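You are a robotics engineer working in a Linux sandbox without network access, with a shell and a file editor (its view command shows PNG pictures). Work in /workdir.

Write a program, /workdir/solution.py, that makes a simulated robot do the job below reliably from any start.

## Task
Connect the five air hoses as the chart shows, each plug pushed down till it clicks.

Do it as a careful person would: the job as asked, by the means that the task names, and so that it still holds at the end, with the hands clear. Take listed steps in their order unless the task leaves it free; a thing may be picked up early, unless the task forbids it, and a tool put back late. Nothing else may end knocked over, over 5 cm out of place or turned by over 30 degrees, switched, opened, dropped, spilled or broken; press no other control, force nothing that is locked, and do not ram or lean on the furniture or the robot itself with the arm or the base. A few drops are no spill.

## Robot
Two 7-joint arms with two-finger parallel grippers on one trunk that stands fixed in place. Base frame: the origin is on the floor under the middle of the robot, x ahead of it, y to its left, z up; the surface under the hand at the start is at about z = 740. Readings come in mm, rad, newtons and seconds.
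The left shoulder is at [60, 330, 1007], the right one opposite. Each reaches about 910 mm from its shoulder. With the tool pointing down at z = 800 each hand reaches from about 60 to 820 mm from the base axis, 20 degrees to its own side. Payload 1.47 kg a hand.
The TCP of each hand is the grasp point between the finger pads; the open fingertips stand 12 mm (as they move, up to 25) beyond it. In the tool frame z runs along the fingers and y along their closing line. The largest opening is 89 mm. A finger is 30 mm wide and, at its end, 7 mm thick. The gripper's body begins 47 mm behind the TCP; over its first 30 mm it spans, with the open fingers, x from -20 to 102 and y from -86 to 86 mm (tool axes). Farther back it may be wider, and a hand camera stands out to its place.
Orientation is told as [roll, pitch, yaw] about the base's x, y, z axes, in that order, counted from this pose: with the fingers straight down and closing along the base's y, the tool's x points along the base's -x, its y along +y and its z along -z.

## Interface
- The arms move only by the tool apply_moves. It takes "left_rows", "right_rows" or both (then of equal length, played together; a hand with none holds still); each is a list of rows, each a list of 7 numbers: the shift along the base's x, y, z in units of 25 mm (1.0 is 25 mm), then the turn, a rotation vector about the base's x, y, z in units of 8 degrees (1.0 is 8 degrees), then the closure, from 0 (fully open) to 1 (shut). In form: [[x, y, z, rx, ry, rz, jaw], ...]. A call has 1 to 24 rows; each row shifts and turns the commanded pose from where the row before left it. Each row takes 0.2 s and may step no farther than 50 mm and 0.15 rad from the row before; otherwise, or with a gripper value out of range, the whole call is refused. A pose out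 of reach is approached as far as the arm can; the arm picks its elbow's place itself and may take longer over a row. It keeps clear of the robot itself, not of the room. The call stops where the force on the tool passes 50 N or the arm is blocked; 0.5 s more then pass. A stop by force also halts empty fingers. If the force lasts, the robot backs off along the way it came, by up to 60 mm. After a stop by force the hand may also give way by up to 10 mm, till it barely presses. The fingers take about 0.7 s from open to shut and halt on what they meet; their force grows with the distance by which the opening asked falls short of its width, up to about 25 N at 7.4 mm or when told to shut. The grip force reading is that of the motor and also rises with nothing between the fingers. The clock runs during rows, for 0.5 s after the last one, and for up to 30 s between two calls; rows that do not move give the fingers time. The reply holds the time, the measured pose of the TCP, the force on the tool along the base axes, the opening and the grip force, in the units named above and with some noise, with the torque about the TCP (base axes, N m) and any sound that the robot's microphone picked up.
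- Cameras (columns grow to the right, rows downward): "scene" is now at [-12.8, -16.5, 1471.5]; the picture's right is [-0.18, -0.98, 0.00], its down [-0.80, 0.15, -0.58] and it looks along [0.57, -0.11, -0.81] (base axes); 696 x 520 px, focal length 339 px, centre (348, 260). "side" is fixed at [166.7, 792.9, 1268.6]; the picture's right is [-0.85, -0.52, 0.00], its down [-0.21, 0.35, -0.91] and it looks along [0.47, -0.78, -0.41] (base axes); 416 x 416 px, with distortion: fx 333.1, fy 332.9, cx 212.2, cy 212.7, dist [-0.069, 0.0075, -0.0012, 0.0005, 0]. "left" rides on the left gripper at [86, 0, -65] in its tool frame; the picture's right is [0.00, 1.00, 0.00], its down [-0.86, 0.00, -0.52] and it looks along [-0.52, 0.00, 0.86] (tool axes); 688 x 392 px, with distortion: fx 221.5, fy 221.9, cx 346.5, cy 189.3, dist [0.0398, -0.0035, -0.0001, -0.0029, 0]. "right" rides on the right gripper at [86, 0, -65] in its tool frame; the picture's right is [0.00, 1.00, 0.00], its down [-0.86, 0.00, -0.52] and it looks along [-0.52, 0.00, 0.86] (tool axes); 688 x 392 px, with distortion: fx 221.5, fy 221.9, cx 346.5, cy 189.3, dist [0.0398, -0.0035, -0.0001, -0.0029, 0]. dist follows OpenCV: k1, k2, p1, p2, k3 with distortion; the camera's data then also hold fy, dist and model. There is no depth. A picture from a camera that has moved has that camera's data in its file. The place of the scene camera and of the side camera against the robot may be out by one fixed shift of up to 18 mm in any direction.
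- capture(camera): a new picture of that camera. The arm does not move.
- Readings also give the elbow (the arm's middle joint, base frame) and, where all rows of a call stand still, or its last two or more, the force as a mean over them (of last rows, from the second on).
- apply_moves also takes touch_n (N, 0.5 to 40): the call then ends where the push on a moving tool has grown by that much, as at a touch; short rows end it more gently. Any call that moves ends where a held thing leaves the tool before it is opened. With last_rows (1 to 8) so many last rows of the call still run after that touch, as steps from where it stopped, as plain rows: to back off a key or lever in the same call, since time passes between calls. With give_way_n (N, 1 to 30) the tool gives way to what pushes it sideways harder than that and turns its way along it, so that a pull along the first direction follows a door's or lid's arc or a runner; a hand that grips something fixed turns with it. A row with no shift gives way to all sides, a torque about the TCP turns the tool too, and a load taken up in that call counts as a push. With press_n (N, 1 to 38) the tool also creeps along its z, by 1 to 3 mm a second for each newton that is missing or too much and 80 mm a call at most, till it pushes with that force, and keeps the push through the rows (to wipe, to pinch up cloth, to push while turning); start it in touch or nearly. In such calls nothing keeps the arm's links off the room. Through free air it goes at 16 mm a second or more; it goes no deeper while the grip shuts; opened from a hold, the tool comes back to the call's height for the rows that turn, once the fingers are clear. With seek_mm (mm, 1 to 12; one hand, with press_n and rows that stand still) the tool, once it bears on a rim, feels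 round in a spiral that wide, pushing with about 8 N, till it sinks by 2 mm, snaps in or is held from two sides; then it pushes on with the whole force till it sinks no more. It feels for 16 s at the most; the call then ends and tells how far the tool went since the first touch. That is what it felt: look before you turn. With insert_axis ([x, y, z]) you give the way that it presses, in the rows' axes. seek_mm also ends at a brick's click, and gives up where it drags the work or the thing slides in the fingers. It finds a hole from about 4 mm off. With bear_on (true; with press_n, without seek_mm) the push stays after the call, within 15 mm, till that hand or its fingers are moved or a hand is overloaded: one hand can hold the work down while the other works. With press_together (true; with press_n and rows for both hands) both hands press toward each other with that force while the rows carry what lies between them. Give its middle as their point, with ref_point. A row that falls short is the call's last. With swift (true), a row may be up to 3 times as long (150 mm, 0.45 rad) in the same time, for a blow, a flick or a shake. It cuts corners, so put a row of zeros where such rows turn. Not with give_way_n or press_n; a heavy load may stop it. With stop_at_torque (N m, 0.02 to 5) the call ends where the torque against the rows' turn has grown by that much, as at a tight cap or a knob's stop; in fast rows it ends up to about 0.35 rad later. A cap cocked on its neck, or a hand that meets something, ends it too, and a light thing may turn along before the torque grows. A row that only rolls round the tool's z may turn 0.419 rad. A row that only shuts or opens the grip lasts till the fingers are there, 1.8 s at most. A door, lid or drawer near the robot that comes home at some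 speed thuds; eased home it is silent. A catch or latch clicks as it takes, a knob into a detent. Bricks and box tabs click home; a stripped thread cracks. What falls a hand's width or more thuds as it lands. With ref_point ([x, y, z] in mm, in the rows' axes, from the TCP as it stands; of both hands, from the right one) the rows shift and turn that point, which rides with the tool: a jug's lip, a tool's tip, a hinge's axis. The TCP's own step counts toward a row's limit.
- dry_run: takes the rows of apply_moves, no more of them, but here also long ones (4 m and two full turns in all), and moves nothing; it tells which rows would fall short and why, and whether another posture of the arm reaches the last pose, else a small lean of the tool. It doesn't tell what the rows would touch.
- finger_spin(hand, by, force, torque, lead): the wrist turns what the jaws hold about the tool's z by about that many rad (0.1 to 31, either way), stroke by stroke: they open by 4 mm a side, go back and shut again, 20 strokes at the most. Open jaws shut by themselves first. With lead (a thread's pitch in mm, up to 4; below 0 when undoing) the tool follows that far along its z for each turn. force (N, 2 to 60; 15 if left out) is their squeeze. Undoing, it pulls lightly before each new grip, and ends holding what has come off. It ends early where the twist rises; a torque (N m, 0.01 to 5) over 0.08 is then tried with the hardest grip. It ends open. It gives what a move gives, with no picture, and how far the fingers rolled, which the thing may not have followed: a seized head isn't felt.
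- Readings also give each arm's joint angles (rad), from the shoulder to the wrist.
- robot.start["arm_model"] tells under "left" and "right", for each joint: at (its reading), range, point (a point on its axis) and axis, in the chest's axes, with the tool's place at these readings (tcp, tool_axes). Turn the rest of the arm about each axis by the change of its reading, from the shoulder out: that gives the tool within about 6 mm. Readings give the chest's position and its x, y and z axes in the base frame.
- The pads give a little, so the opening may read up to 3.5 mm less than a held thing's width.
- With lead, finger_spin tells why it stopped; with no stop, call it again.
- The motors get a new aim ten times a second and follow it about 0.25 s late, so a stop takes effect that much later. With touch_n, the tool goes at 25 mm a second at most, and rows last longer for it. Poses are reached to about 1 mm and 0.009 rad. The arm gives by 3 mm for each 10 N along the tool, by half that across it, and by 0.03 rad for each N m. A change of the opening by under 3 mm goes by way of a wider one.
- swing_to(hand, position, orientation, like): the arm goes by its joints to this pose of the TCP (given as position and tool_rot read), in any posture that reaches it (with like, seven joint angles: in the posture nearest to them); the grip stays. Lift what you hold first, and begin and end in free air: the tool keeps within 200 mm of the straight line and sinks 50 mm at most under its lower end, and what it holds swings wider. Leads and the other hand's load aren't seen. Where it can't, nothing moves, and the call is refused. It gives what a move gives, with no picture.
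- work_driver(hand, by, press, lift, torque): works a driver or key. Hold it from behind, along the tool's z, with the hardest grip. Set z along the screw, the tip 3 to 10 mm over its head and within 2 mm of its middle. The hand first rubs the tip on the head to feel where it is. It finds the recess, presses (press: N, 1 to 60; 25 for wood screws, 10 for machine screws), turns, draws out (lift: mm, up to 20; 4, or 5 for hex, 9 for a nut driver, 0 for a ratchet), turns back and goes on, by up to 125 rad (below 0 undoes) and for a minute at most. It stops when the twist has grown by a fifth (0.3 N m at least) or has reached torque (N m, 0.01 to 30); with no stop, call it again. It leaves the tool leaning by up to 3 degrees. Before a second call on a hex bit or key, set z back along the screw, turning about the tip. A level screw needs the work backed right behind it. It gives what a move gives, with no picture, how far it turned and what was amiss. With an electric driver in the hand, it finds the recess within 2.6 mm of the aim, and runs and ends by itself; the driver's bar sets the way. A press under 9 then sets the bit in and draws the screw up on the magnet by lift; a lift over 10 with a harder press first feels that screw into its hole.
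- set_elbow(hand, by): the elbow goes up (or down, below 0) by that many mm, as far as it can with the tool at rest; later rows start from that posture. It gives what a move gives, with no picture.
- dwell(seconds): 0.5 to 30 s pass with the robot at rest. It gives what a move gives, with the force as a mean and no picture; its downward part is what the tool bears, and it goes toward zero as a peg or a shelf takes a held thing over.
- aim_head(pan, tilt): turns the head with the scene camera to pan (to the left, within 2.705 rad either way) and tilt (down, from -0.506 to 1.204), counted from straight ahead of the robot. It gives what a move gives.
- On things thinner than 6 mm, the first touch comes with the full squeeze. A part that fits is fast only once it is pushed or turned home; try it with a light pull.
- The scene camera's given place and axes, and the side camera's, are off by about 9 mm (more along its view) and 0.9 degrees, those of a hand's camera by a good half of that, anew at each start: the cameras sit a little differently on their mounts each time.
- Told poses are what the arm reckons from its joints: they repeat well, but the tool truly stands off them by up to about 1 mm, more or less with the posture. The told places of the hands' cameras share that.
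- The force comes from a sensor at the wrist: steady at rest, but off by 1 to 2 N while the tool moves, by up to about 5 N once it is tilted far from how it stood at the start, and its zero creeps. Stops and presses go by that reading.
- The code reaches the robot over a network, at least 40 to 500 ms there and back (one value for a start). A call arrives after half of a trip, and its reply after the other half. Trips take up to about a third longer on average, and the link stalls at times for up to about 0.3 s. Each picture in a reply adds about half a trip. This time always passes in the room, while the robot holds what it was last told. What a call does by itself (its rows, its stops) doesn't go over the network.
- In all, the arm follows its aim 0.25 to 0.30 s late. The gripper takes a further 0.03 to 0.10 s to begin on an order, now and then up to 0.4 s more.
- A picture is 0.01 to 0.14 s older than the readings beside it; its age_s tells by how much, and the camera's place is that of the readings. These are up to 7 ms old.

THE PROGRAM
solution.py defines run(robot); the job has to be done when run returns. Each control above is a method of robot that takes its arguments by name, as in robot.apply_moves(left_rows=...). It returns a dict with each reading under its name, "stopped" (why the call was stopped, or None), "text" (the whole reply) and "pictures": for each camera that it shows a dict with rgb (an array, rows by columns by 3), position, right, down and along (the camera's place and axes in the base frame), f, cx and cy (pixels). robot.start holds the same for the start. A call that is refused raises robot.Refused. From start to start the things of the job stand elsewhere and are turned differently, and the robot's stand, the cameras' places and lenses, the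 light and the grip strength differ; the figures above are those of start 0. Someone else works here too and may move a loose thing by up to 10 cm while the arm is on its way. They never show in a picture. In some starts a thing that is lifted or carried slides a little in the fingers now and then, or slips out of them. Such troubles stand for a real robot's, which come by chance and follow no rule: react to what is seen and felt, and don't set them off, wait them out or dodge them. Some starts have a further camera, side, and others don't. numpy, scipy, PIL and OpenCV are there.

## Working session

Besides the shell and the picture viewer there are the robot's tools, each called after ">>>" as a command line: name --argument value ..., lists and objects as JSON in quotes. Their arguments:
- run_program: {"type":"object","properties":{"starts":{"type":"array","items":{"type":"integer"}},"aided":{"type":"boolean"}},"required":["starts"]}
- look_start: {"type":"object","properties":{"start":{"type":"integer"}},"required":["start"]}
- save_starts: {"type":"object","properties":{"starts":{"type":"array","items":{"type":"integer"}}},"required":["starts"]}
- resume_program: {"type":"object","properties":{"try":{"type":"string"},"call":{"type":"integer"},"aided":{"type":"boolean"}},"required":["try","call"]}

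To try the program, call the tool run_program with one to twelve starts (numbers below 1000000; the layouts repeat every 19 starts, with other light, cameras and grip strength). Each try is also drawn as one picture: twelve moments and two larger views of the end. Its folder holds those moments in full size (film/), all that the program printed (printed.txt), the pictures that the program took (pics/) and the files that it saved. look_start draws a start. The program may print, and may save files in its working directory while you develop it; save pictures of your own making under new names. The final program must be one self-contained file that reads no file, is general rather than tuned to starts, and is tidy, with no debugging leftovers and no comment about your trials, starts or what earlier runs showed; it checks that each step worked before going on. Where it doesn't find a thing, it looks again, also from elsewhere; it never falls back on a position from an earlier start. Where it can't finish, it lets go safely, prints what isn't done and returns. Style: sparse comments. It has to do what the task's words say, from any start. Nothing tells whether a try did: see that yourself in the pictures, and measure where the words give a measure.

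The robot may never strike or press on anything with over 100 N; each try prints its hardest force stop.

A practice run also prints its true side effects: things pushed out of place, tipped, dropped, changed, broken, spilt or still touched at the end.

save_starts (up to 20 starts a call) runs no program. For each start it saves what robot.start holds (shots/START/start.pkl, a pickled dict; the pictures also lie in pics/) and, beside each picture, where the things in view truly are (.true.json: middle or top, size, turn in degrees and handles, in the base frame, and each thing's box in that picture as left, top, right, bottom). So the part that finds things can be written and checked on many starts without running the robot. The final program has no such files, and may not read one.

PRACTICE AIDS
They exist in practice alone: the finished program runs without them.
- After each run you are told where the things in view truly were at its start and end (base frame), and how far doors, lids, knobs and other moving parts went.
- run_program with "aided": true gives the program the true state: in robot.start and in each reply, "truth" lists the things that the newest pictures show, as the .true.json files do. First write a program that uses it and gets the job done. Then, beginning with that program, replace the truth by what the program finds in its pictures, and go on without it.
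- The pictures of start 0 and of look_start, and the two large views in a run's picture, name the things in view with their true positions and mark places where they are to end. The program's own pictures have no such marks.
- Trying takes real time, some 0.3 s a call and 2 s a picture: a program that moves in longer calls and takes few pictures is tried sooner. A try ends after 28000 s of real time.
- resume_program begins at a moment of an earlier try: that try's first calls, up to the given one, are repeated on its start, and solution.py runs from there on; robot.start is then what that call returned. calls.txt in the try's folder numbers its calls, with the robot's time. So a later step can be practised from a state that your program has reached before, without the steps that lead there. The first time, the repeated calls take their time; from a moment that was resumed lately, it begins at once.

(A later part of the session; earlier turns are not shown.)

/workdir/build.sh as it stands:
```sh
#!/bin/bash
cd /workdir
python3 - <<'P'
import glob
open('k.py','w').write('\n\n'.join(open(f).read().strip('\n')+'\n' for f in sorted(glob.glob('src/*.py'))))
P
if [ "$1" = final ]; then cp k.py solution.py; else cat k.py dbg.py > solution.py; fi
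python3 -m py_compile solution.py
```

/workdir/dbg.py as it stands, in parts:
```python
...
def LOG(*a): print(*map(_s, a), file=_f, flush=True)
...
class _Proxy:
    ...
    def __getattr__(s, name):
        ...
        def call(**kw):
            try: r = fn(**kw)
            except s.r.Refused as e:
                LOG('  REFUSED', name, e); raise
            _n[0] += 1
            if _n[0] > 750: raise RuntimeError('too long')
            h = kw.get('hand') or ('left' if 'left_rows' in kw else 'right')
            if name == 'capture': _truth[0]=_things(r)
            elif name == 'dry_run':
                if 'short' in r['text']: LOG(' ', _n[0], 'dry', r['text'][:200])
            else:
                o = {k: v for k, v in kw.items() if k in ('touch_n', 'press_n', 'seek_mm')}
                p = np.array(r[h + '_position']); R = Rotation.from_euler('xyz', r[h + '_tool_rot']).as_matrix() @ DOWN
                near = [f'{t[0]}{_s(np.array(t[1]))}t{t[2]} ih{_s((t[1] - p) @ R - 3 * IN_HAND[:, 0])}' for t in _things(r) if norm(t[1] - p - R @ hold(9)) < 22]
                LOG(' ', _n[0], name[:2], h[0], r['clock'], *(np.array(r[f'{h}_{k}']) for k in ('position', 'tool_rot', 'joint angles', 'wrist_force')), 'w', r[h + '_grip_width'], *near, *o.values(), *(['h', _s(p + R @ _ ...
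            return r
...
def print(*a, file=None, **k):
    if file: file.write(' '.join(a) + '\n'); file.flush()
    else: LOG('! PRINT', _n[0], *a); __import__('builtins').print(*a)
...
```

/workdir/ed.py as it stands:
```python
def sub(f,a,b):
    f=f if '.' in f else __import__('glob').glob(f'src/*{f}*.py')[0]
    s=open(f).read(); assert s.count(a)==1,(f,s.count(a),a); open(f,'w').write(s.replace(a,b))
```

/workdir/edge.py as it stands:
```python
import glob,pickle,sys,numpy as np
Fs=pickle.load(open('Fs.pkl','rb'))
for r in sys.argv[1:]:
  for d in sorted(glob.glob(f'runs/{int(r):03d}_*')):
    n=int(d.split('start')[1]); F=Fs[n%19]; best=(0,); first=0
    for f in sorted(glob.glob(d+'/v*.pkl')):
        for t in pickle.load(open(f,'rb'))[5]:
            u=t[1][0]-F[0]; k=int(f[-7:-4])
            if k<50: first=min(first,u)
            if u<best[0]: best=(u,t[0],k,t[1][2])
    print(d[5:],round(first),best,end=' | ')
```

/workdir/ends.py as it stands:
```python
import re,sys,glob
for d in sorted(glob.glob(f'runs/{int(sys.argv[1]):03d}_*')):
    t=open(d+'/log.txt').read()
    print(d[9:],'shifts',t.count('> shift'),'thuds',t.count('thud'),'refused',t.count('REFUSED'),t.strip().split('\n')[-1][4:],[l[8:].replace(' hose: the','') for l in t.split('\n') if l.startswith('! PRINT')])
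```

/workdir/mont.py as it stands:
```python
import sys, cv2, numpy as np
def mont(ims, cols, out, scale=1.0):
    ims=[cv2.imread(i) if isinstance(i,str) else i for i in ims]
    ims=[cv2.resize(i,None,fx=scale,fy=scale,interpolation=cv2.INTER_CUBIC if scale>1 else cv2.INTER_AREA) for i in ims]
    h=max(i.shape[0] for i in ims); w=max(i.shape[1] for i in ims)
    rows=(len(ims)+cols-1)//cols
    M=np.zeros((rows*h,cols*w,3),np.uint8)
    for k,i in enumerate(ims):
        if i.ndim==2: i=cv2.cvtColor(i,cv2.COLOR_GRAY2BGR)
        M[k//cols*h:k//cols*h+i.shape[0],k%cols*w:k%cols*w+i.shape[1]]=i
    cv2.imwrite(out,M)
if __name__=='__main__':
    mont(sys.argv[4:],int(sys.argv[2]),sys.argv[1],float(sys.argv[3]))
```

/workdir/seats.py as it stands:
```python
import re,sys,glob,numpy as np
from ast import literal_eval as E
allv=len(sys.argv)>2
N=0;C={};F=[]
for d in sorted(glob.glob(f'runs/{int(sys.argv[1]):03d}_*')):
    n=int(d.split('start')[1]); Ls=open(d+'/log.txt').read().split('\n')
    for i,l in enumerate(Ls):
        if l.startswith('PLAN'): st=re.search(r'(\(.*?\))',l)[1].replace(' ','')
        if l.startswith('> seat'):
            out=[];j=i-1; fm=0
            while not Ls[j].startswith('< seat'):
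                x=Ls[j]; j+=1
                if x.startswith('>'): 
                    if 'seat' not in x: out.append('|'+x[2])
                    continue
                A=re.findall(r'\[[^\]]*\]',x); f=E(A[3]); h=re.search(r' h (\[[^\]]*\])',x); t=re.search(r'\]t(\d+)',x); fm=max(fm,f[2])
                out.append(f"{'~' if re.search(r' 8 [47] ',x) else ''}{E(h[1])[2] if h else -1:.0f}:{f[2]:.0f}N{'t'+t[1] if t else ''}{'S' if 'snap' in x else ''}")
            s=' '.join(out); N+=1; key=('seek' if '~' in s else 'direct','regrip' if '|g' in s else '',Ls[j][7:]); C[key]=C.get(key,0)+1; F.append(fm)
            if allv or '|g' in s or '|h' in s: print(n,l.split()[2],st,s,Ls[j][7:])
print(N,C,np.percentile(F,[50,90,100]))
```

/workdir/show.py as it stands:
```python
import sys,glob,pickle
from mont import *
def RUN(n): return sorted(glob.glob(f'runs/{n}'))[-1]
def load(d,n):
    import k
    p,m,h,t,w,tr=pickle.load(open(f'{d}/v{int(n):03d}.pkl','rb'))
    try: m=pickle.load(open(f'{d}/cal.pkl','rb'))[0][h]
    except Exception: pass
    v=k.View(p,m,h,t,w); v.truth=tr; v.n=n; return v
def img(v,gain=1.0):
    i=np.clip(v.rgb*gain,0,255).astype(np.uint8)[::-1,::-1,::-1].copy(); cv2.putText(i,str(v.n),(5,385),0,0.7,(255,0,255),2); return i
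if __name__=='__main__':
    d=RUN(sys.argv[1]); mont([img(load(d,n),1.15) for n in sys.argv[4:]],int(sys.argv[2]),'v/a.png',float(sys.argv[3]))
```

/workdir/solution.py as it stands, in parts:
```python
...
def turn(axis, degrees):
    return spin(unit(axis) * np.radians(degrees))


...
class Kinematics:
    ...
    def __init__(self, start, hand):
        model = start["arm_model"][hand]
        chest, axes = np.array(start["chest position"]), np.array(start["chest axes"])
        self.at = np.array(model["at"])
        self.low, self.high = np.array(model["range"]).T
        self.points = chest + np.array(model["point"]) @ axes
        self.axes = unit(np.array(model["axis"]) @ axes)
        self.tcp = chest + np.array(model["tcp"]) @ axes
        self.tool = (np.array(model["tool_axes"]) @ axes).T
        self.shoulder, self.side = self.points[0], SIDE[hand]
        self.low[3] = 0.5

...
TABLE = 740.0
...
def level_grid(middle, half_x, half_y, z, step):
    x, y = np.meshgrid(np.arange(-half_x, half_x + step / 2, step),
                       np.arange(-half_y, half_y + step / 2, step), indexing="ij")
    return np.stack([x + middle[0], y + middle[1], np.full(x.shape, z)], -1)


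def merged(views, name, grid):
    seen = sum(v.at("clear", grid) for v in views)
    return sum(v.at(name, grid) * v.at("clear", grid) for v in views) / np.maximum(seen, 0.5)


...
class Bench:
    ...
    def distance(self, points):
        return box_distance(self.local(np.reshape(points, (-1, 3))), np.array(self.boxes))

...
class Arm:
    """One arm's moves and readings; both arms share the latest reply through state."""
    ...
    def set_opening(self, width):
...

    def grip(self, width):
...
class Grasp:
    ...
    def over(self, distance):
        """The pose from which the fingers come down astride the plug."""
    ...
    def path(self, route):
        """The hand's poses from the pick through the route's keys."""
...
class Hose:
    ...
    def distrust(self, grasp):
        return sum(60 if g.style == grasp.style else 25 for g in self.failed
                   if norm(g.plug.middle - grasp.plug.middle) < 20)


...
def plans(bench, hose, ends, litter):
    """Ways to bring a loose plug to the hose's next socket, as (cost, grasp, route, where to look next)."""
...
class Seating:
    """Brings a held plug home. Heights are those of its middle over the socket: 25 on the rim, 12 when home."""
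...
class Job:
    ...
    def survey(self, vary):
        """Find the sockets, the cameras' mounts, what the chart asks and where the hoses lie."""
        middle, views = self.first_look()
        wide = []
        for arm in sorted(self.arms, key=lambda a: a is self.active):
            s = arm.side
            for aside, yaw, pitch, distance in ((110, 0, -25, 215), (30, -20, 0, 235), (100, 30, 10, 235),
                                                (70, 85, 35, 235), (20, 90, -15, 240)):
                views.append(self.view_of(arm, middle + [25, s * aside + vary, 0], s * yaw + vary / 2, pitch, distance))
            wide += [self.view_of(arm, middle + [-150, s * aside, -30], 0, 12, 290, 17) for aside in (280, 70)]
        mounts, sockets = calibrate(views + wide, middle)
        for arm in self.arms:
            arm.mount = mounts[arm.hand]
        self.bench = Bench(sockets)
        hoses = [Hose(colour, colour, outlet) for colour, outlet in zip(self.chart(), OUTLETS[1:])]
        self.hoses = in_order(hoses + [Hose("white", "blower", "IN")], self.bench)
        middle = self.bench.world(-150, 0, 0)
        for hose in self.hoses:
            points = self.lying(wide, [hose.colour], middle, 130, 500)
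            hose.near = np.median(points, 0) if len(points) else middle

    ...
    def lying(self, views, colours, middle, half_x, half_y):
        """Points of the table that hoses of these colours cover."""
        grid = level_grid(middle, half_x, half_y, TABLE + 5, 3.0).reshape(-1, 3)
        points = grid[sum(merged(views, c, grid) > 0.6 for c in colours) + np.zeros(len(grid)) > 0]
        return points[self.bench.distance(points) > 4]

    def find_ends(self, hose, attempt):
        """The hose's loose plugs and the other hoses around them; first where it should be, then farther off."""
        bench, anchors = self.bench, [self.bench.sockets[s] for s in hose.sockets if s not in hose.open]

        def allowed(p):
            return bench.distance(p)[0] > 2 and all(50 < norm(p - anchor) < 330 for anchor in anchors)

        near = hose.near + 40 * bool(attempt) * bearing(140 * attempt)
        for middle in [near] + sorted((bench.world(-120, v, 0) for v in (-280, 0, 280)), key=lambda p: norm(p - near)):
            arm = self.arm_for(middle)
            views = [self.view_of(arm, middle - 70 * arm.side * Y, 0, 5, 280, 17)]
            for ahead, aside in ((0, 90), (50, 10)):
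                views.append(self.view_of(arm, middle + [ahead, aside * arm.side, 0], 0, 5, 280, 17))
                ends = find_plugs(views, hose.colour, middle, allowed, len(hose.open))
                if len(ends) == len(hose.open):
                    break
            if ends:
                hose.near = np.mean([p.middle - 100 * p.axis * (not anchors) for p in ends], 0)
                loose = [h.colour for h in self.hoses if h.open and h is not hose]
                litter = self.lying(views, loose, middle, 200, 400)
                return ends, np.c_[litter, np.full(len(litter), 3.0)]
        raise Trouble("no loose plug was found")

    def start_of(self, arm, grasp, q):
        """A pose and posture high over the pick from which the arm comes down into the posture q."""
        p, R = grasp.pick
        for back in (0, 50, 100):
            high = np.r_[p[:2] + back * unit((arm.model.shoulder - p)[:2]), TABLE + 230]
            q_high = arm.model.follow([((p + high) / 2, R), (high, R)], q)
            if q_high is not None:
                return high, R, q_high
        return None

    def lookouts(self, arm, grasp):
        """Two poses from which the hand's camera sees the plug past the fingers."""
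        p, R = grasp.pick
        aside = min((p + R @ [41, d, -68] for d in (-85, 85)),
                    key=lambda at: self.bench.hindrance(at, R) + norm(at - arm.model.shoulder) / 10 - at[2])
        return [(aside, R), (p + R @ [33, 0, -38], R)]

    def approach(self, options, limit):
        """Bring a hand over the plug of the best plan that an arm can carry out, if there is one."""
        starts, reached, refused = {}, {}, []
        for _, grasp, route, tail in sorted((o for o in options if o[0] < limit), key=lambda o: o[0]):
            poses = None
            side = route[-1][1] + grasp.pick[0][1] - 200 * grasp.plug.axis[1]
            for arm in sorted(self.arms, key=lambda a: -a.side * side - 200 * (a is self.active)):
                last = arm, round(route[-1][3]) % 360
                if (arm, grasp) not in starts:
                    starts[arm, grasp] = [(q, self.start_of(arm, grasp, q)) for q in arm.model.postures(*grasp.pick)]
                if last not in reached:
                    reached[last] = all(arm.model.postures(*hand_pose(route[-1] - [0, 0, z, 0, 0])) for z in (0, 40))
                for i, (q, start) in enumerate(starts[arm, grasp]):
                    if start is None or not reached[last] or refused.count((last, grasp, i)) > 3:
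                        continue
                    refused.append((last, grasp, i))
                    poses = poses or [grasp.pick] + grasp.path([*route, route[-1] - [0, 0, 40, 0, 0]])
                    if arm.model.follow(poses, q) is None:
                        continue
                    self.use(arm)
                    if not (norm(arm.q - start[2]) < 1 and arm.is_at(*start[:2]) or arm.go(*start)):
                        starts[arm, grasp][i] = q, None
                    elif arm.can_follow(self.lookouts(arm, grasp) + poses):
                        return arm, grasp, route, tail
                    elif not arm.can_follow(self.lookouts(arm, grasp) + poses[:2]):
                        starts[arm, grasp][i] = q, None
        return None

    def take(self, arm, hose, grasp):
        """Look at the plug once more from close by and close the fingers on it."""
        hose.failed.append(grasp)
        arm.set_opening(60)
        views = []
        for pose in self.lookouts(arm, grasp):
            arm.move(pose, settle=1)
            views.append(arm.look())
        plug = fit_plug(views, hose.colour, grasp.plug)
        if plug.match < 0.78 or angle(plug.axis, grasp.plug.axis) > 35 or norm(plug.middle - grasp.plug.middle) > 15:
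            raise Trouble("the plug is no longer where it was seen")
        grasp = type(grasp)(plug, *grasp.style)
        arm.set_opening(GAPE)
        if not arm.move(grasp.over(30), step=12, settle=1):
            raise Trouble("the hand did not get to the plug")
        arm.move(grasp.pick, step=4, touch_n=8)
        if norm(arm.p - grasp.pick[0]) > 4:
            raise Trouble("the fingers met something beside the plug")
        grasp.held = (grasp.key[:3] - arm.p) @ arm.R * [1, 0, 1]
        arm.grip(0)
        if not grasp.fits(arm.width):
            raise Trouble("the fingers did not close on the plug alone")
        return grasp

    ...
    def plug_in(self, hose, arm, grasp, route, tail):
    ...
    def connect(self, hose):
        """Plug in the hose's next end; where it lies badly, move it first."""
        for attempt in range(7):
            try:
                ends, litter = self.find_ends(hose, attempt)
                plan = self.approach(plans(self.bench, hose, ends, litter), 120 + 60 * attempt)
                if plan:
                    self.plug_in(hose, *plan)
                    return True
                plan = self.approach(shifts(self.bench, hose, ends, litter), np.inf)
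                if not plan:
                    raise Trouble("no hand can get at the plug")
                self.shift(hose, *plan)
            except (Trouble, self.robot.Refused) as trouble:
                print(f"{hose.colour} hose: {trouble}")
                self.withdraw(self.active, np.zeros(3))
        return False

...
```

```bash
cd /workdir; python3 seats.py 9; python3 ends.py 9; python3 edge.py 9; echo; grep 'snap' runs/009_start208/log.txt | grep -o ' [rgbyw]\[[^ ]*' | tr '\n' ' '
```

```text
120 {('seek', '', 'True'): 69, ('direct', '', 'True'): 51} [11.7  15.91 20.8 ]
start190 shifts 0 thuds 0 refused 0 real 1021.69 cpu 41.51 calls 375 ['300 white hand did not get to the plug', '316 white hand did not get to the plug', '332 white hand did not get to the plug']
start191 shifts 0 thuds 0 refused 0 real 1069.14 cpu 35.45 calls 326 []
start193 shifts 0 thuds 0 refused 0 real 927.22 cpu 35.00 calls 334 []
start194 shifts 0 thuds 0 refused 0 real 956.36 cpu 35.65 calls 339 []
start195 shifts 0 thuds 0 refused 0 real 874.16 cpu 35.78 calls 336 []
start196 shifts 1 thuds 0 refused 0 real 979.36 cpu 39.05 calls 363 []
start197 shifts 2 thuds 0 refused 0 real 1283.12 cpu 45.39 calls 414 ['335 white hand did not get to the plug', '351 white hand did not get to the plug', '369 white fingers did not close on the plug alone']
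start198 shifts 1 thuds 0 refused 0 real 1059.18 cpu 39.92 calls 343 []
start201 shifts 2 thuds 0 refused 0 real 1116.20 cpu 41.52 calls 377 []
start204 shifts 1 thuds 0 refused 0 real 896.69 cpu 38.30 calls 347 []
start205 shifts 0 thuds 0 refused 0 real 864.22 cpu 36.52 calls 328 []
start208 shifts 0 thuds 0 refused 0 real 1060.97 cpu 43.23 calls 382 ['219 red fingers met something beside the plug', '235 red fingers met something beside the plug', '251 red fingers met something beside the plug']
009_start190 -253 (np.float64(-253.0), 'b', 2, 748.0) | 009_start191 -252 (np.float64(-252.0), 'b', 2, 748.0) | 009_start193 -223 (np.float64(-223.0), 'r', 2, 749.0) | 009_start194 -169 (np.float64(-169.0), 'y', 2, 748.0) | 009_start195 -238 (np.float64(-238.0), 'g', 2, 748.0) | 009_start196 -233 (np.float64(-233.0), 'b', 2, 748.0) | 009_start197 -230 (np.float64(-230.0), 'r', 2, 748.0) | 009_start198 -255 (np.float64(-255.0), 'r', 2, 748.0) | 009_start201 -234 (np.float64(-235.0), 'w', 283, 748.0) | 009_start204 -237 (np.float64(-237.0), 'b', 2, 748.0) | 009_start205 -234 (np.float64(-234.0), 'y', 2, 749.0) | 009_start208 -232 (np.float64(-232.0), 'y', 2, 748.0) | 
 y[746.0,-104.0,776.0]t3  y[679.0,-192.0,782.0]t4  g[746.0,-199.0,777.0]t3  g[678.0,-54.0,783.0]t1  b[746.0,-294.0,777.0]t3  b[678.0,-146.0,783.0]t1  r[745.0,-10.0,776.0]t1  r[679.0,-100.0,782.0]t4  w[716.0,114.0,810.0]t4  w[679.0,-7.0,782.0]t5 
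```

View /workdir/runs/009_start208/film.png

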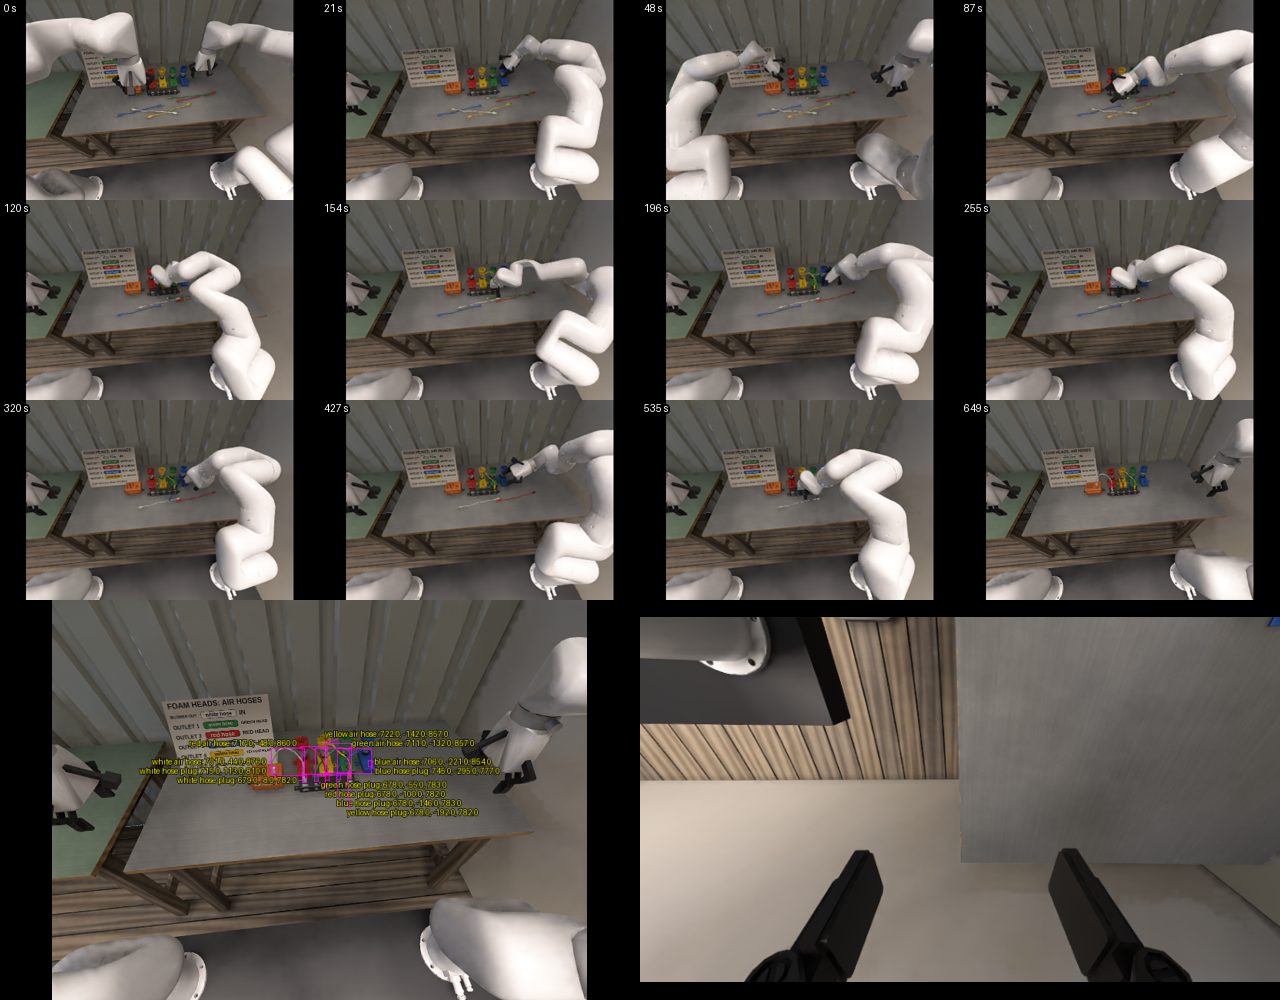

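```bash
cd /workdir && ./L 9 190 290 302 f | cut -c1-250; ./L 9 190 302 352 | grep 'PLAN' | cut -c1-200; echo; ./L 9 197 326 336 f | cut -c1-250;  ./L 9 197 358 371 | cut -c1-220; echo; ./L 9 208 209 220 f | cut -c1-270; ./L 9 208 220 270 | grep 'PLAN\|TOUCH' | cut -c1-200
```

```text
  292 ap l 551.80 [553.9,142.3,970.0] [-0.0,0.09,0.0] [0.31,0.26,0.04,1.7,0.03,1.27,-2.8] [0.3,0.0,0.1] w 88.80
< find_ends Plug([568.7,-2.1,756.9] way 160 dip 39 m 0.97) err 1
  294 sw l 555.30 [534.0,16.2,969.4] [0.35,0.25,-0.05] [0.64,0.78,0.03,0.88,-0.17,1.87,-2.59] [0.2,-0.3,-0.1] w 88.80
PLAN left Grasp (-25, -5) Plug([568.7,-2.1,756.9] way 160 dip 39 m 0.97) cost 61.86 61.86 [[562,-5,828,168,72],[553,-7,833,180,90],[628,-7,818,180,90]] tail [570.9,-2.9,758.8]
> take 295 white['IN']
  296 ap l 557.40 [561.6,46.9,882.0] [0.35,0.25,-0.05] [0.57,0.8,0.03,1.1,-0.19,1.63,-2.61] [0.2,-0.2,-0.2] w 59.90
  298 ap l 559.50 [552.0,-22.5,824.5] [0.35,0.25,-0.06] [0.65,1.04,0.06,0.83,-0.19,1.67,-2.53] [0.3,-0.3,0.1] w 59.90
  300 ap l 561.80 [568.8,-22.6,813.8] [0.35,0.26,-0.06] [0.66,1.3,0.02,0.41,-0.16,1.85,-2.59] [0.1,-0.5,0.2] w 26.70
! PRINT 300 white hose: the hand did not get to the plug
  301 ap l 562.90 [568.5,-22.2,813.6] [0.35,0.26,-0.06] [0.66,1.3,0.02,0.41,-0.16,1.85,-2.58] [0.0,-0.6,0.1] w 26.70
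  302 ap l 563.90 [567.0,-20.3,828.6] [0.35,0.27,-0.06] [0.66,1.32,0.01,0.32,-0.15,1.92,-2.6] [0.1,-0.6,-0.4] w 26.70
PLAN left Grasp (-25, 0) Plug([568.7,-2.2,756.6] way 161 dip 39 m 0.96) cost 101.14 101.14 [[562,-5,828,170,72],[553,-7,833,180,90],[628,-7,818,180,90]] tail [570.9,-2.9,758.5]
PLAN left Grasp (-25, -5) Plug([568.7,-2.0,757.0] way 160 dip 40 m 0.96) cost 139.99 139.99 [[562,-5,828,168,72],[553,-7,833,180,90],[628,-7,818,180,90]] tail [570.9,-2.8,758.9]
PLAN left Grasp (-25, -10) Plug([568.8,-2.2,756.7] way 161 dip 39 m 0.95) cost 172.99 172.99 [[562,-5,828,165,72],[553,-7,833,180,90],[628,-7,818,180,90]] tail [571.0,-3.0,758.6]

  327 ap l 623.40 [610.1,173.0,970.8] [0.0,0.09,0.0] [0.26,0.42,0.01,1.46,0.02,1.34,-2.87] [0.0,0.0,-0.1] w 88.70
< find_ends Plug([630.8,74.4,756.8] way 159 dip 40 m 0.97) err 2
  329 sw l 632.60 [595.7,96.4,970.7] [-0.34,0.23,-0.65] [0.32,0.75,-0.02,0.95,0.26,1.78,2.84] [0.0,-0.1,-0.2] w 88.70
PLAN left Grasp (25, 5) Plug([630.8,74.4,756.8] way 159 dip 40 m 0.97) cost 59.01 87.94 [[618,57,828,172,73],[602,40,833,180,90],[677,40,818,180,90]] tail [633.0,73.5,758.8]
> take 330 white['IN']
  331 ap l 634.50 [592.3,42.0,881.0] [-0.34,0.23,-0.65] [0.39,0.84,-0.01,1.05,0.28,1.57,2.88] [-0.4,-0.2,-0.1] w 59.50
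  333 ap l 636.50 [630.3,102.2,823.9] [-0.34,0.23,-0.65] [0.3,0.98,-0.04,0.97,0.26,1.54,2.76] [-0.1,-0.1,-0.1] w 59.50
  335 ap l 638.60 [641.4,90.7,813.1] [-0.36,0.28,-0.66] [0.3,1.24,-0.02,0.53,0.26,1.76,2.82] [-0.4,-0.1,0.2] w 26.90
! PRINT 335 white hose: the hand did not get to the plug
  336 ap l 639.70 [641.4,90.7,813.4] [-0.36,0.28,-0.66] [0.3,1.24,-0.02,0.53,0.26,1.76,2.82] [-0.4,0.0,0.0] w 26.90
359 ap l [663.1,124.4,970.5] F[-0.5,-0.3,0.2] w 88.70
< find_ends Plug([630.7,74.5,756.8] way 159 dip 39 m 0.97) err 2
361 sw l [593.8,91.2,970.1] F[-0.2,-0.3,-0.1] w 88.70
PLAN left Grasp (0, -10) Plug([630.7,74.5,756.8] way 159 dip 39 m 0.97) cost 96.21 172.88 [[618,57,828,164,72],[602,40,833,180,90],[677,40,818,180,90]] tail [632.9,73.6,758.7]
> take 362 white['IN']
363 ap l [579.1,7.7,860.2] F[-0.2,-0.2,0.2] w 59.50
365 ap l [622.5,81.6,828.6] F[-0.1,-0.3,0.0] w 59.50
367 ap l [639.7,70.3,812.8] F[-0.3,-0.4,0.1] w 26.90
368 ap l [639.5,70.0,782.9] F[-0.1,-0.1,0.1] w 26.90 w[632.0,76.0,756.0]t54 ih[-1.5,1.4,26.0] 8
369 ap l [637.6,69.4,782.9] F[-5.4,0.5,1.5] w 17.30 w[629.0,73.0,756.0]t53 ih[-1.9,-1.2,25.9]
! PRINT 369 white hose: the fingers did not close on the plug alone
370 ap l [637.5,69.7,783.2] F[-0.3,-0.2,0.0] w 26.50 w[629.0,75.0,756.0]t53 ih[-1.2,0.3,26.5]
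371 ap l [638.8,70.9,830.7] F[-0.3,-0.3,-0.1] w 26.50

  210 ap r 375.80 [608.5,-439.7,970.6] [0.0,0.09,-0.0] [-0.89,0.54,0.93,1.5,-0.43,1.4,-3.06] [-0.3,0.3,0.0] w 88.50
< find_ends Plug([564.7,-204.6,748.8] way 103 dip -3 m 0.98) err 2 Plug([622.0,-509.9,748.7] way -74 dip -3 m 0.98) err 2
  212 sw r 380.70 [568.9,-228.6,969.6] [0.0,1.04,-1.43] [-0.25,0.38,0.06,1.78,0.94,1.51,-2.23] [0.0,-0.6,-0.3] w 88.50
PLAN right Grasp (0, -5) Plug([564.7,-204.6,748.8] way 103 dip -3 m 0.98) cost 104.42 104.42 [[508,-99,820,98,57],[603,91,827,160,90],[746,-9,812,160,90]] tail [574.1,-116.7,750.0]
> take 213 red['red', '2']
  214 ap r 383.00 [489.2,-277.9,836.5] [-0.0,1.04,-1.44] [-0.32,0.44,0.01,2.08,0.91,1.37,-2.57] [0.0,0.0,-0.3] w 59.50
  216 ap r 384.90 [571.8,-244.1,814.4] [-0.0,1.04,-1.43] [-0.26,0.67,0.07,1.78,0.95,1.34,-2.46] [0.0,-0.1,-0.2] w 59.50
  218 ap r 387.00 [567.7,-228.9,796.8] [0.0,1.0,-1.46] [-0.23,0.65,0.08,1.85,0.98,1.24,-2.48] [0.1,-0.3,-0.3] w 26.20
  219 ap r 389.20 [569.7,-227.7,781.6] [0.01,1.0,-1.45] [-0.22,0.69,0.08,1.83,0.97,1.22,-2.49] [-0.6,-0.1,1.2] w 26.90 r[564.0,-206.0,748.0]t90 ih[-17.8,-3.2,34.4] 8  TOUCH
! PRINT 219 red hose: the fingers met something beside the plug
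  220 ap r 390.20 [568.4,-228.3,781.8] [0.01,1.0,-1.45] [-0.23,0.69,0.08,1.83,0.97,1.22,-2.49] [-0.4,0.8,2.2] w 26.20 r[564.0,-206.0,748.0]t90 ih[-17.7,-1.9,34.9]
PLAN right Grasp (0, 0) Plug([564.5,-204.7,748.3] way 102 dip -1 m 0.98) cost 140.58 140.58 [[508,-99,820,102,57],[603,91,827,160,90],[746,-9,812,160,90]] tail [574.0,-116.7,750.0]
235 ap r [571.2,-228.5,781.6] F[0.1,-0.1,1.0] w 26.90 r[564.0,-206.0,748.0]t90 ih[-17.0,-2.7,35.5] 8  TOUCH
PLAN right Grasp (0, -10) Plug([564.6,-205.0,749.1] way 103 dip -5 m 0.98) cost 151.98 151.98 [[508,-99,820,93,57],[603,91,827,160,90],[746,-9,812,160,90]] tail [574.1,-116.7,750.0]
251 ap r [568.3,-228.4,781.3] F[-0.3,0.1,0.9] w 26.90 r[564.0,-206.0,748.0]t90 ih[-17.9,-3.5,34.2] 8  TOUCH
PLAN right Grasp (0, 0) Plug([621.8,-509.8,748.9] way -74 dip -4 m 0.97) cost 197.43 197.43 [[612,-258,820,-102,50],[603,-9,827,-130,90],[746,-9,812,-130,90]] tail [536.1,6.6,750.0]
```

```bash
cd /workdir && python3 show.py 009_start208 2 0.8 211 215 217 249; python3 - <<'P'
from show import *
print(load('runs/009_start208',217).truth)
P
```

```text
[('w', [534.0, 96.0, 748.0], 90), ('w', [586.0, -210.0, 748.0], 90), ('g', [678.0, -54.0, 783.0], 1), ('g', [745.0, -200.0, 777.0], 1), ('r', [564.0, -206.0, 748.0], 90), ('r', [622.0, -512.0, 748.0], 90), ('b', [678.0, -146.0, 783.0], 1), ('b', [745.0, -295.0, 777.0], 2), ('y', [745.0, -105.0, 776.0], 2), ('y', [678.0, -192.0, 782.0], 1)]
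```

View /workdir/v/a.png

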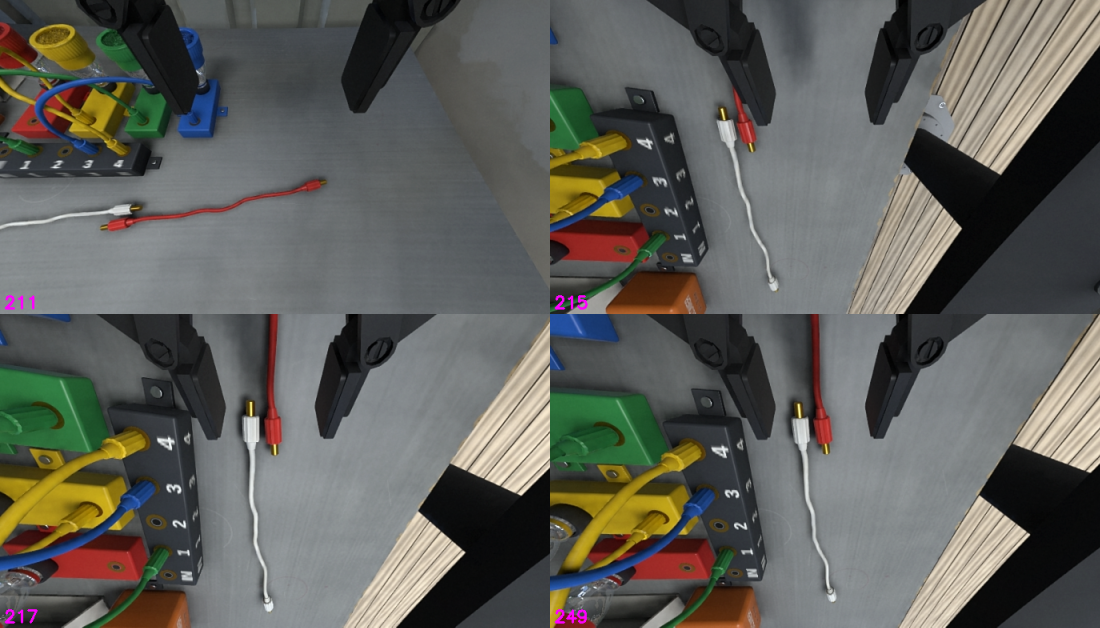

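```bash
cd /workdir && rm -rf src_v3 && cp -r src src_v3 && python3 - <<'P'
from ed import sub
sub('job','''        """Points of the table that hoses of these colours cover."""
        grid = level_grid(middle, half_x, half_y, TABLE + 5, 3.0).reshape(-1, 3)
        points = grid[sum(merged(views, c, grid) > 0.6 for c in colours) + np.zeros(len(grid)) > 0]
        return points[self.bench.distance(points) > 4]
''','''        """Points of the table that hoses of these colours cover, weighted more where a plug lies."""
        grid = level_grid(middle, half_x, half_y, TABLE + 6, 3.0)
        covered = sum((merged(views, c, grid) > 0.6 for c in colours), np.zeros(grid.shape[:2])) > 0
        points = np.dstack([grid, 3 + 9 * ndimage.binary_opening(covered, np.ones((4, 4)))])[covered]
        return points[self.bench.distance(points[:, :3]) > 4]
''')
sub('job','np.median(points, 0) if len(points)','np.median(points[:, :3], 0) if len(points)')
sub('job','''                litter = self.lying(views, loose, middle, 200, 400)
                return ends, np.c_[litter, np.full(len(litter), 3.0)]
''','''                return ends, self.lying(views, loose, middle, 200, 400)
''')
sub('job','''        p, R = grasp.pick
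        aside = min((p + R @ [41, d, -68] for d in (-85, 85)),''','''        middle, R = grasp.plug.middle, grasp.pick[1]
        aside = min((middle - R @ [-42, d, 96] for d in (-85, 85)),''')
sub('job','(p + R @ [33, 0, -38], R)]','(middle - R @ [-37, 0, 65], R)]')
sub('job','arm.set_opening(60)','arm.set_opening(40)')
sub('job','poses or [grasp.pick] + grasp.path(','poses or [grasp.over(30), grasp.pick] + grasp.path(')
sub('job','poses[:2]):','poses[:3]):')
sub('kin','self.low[3] = 0.5','self.low[3] = 0.62')
sub('plan','60 if g.style == grasp.style else 25','60 if g.style[0] == grasp.style[0] else 25')
sub('job','''        for attempt in range(7):
            try:
                ends, litter = self.find_ends(hose, attempt)
                plan = self.approach(plans(self.bench, hose, ends, litter), 120 + 60 * attempt)
                if plan:
                    self.plug_in(hose, *plan)
                    return True
''','''        limit = 130
        for attempt in range(7):
            try:
                ends, litter = self.find_ends(hose, attempt)
                plan = self.approach(plans(self.bench, hose, ends, litter), limit)
                if plan:
                    self.plug_in(hose, *plan)
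                    return True
                limit *= 1.6
''')
P
cat > inject.py <<'P'

# ---- fault injection (debug only) ----
_rng = [None]; _mode = [None]; _count = [0]
_pi = Job.plug_in
def _plug_in(self, hose, *a):
    if _rng[0] is None: _rng[0] = np.random.default_rng(int(self.robot.start['pictures']['scene']['rgb'].sum()))
    x = _rng[0].random(); _mode[0] = None
    if _count[0] < 5: _mode[0] = 'drop' if x < 0.27 else 'miss' if x < 0.42 else None
    if _mode[0]: _count[0] += 1; LOG('! PRINT', _n[0], 'INJECT', _mode[0], hose)
    return _pi(self, hose, *a)
Job.plug_in = _plug_in
_mv = Arm.move
def _move(self, *poses, **k):
    if _mode[0] == 'drop' and k.get('step') == 28:
        _mode[0] = None; i = int(_rng[0].integers(1, len(poses) + 1))
        _mv(self, *poses[:i], **k); self.grip(30); self.grip(0); poses = poses[i - 1:]
    return _mv(self, *poses, **k)
Arm.move = _move
_si2 = Seating.__init__
def _init2(self, arm, grasp, socket, lean):
    if _mode[0] == 'miss': grasp.held = grasp.held + 9 * turn(Y, _rng[0].uniform(0, 360)) @ X
    _si2(self, arm, grasp, socket, lean)
Seating.__init__ = _init2
P
sed -i 's/_n\[0\] > 750/_n[0] > 900/' dbg.py; ./build.sh; python3 t6.py 0 2 7 9 18 | cut -c1-250; cat inject.py >> solution.py
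```

```text
 0 | y r  20/ 20 L160 T214 r  6 | g r  60/ 60 L240 T160 r 32 | b r  25/ 25 L200 T145 r  9 | r r  30/ 30 L160 T217 r  9 | w l  84/ 84 L220 T161 l 10 7s
 2 | y r  36/ 36 L150 T205 l  6 | g r  65/ 65 L240 T163 r 40 SHIFT l(-4, 0) 17 | b r  24/ 24 L200 T148 r  7 | r l  24/ 24 L160 T212 l  7 SHIFT l(-4, 180) 71 | w l  27/ 27 L160 T219 l  6 9s
 7 | y r  78/ 78 L220 T168 r  9 | g r  57/ 57 L240 T160 r 51 | b r  30/ 80 L200 T144 r 10 | r r  22/ 22 L160 T217 r  9 | w l  91/ 91 L160 T212 l  6 7s
 9 | y l 105/105 L210 T153 l 10 | g r  29/ 29 L240 T160 l  7 SHIFT l(-4, 180) 59 | b r  24/ 24 L200 T148 r  7 SHIFT r(-4, 0) 12 | r l  27/ 27 L160 T213 l 13 SHIFT l(-4, 0) 23 | w l  27/ 27 L160 T217 l  6 10s
18 | y r  20/ 20 L160 T214 r  6 | g r  52/ 52 L240 T162 r 44 | b r  28/ 28 L200 T143 r 12 | r r  33/ 33 L160 T212 r  9 | w r  16/ 16 L160 T212 l  6 7s
```

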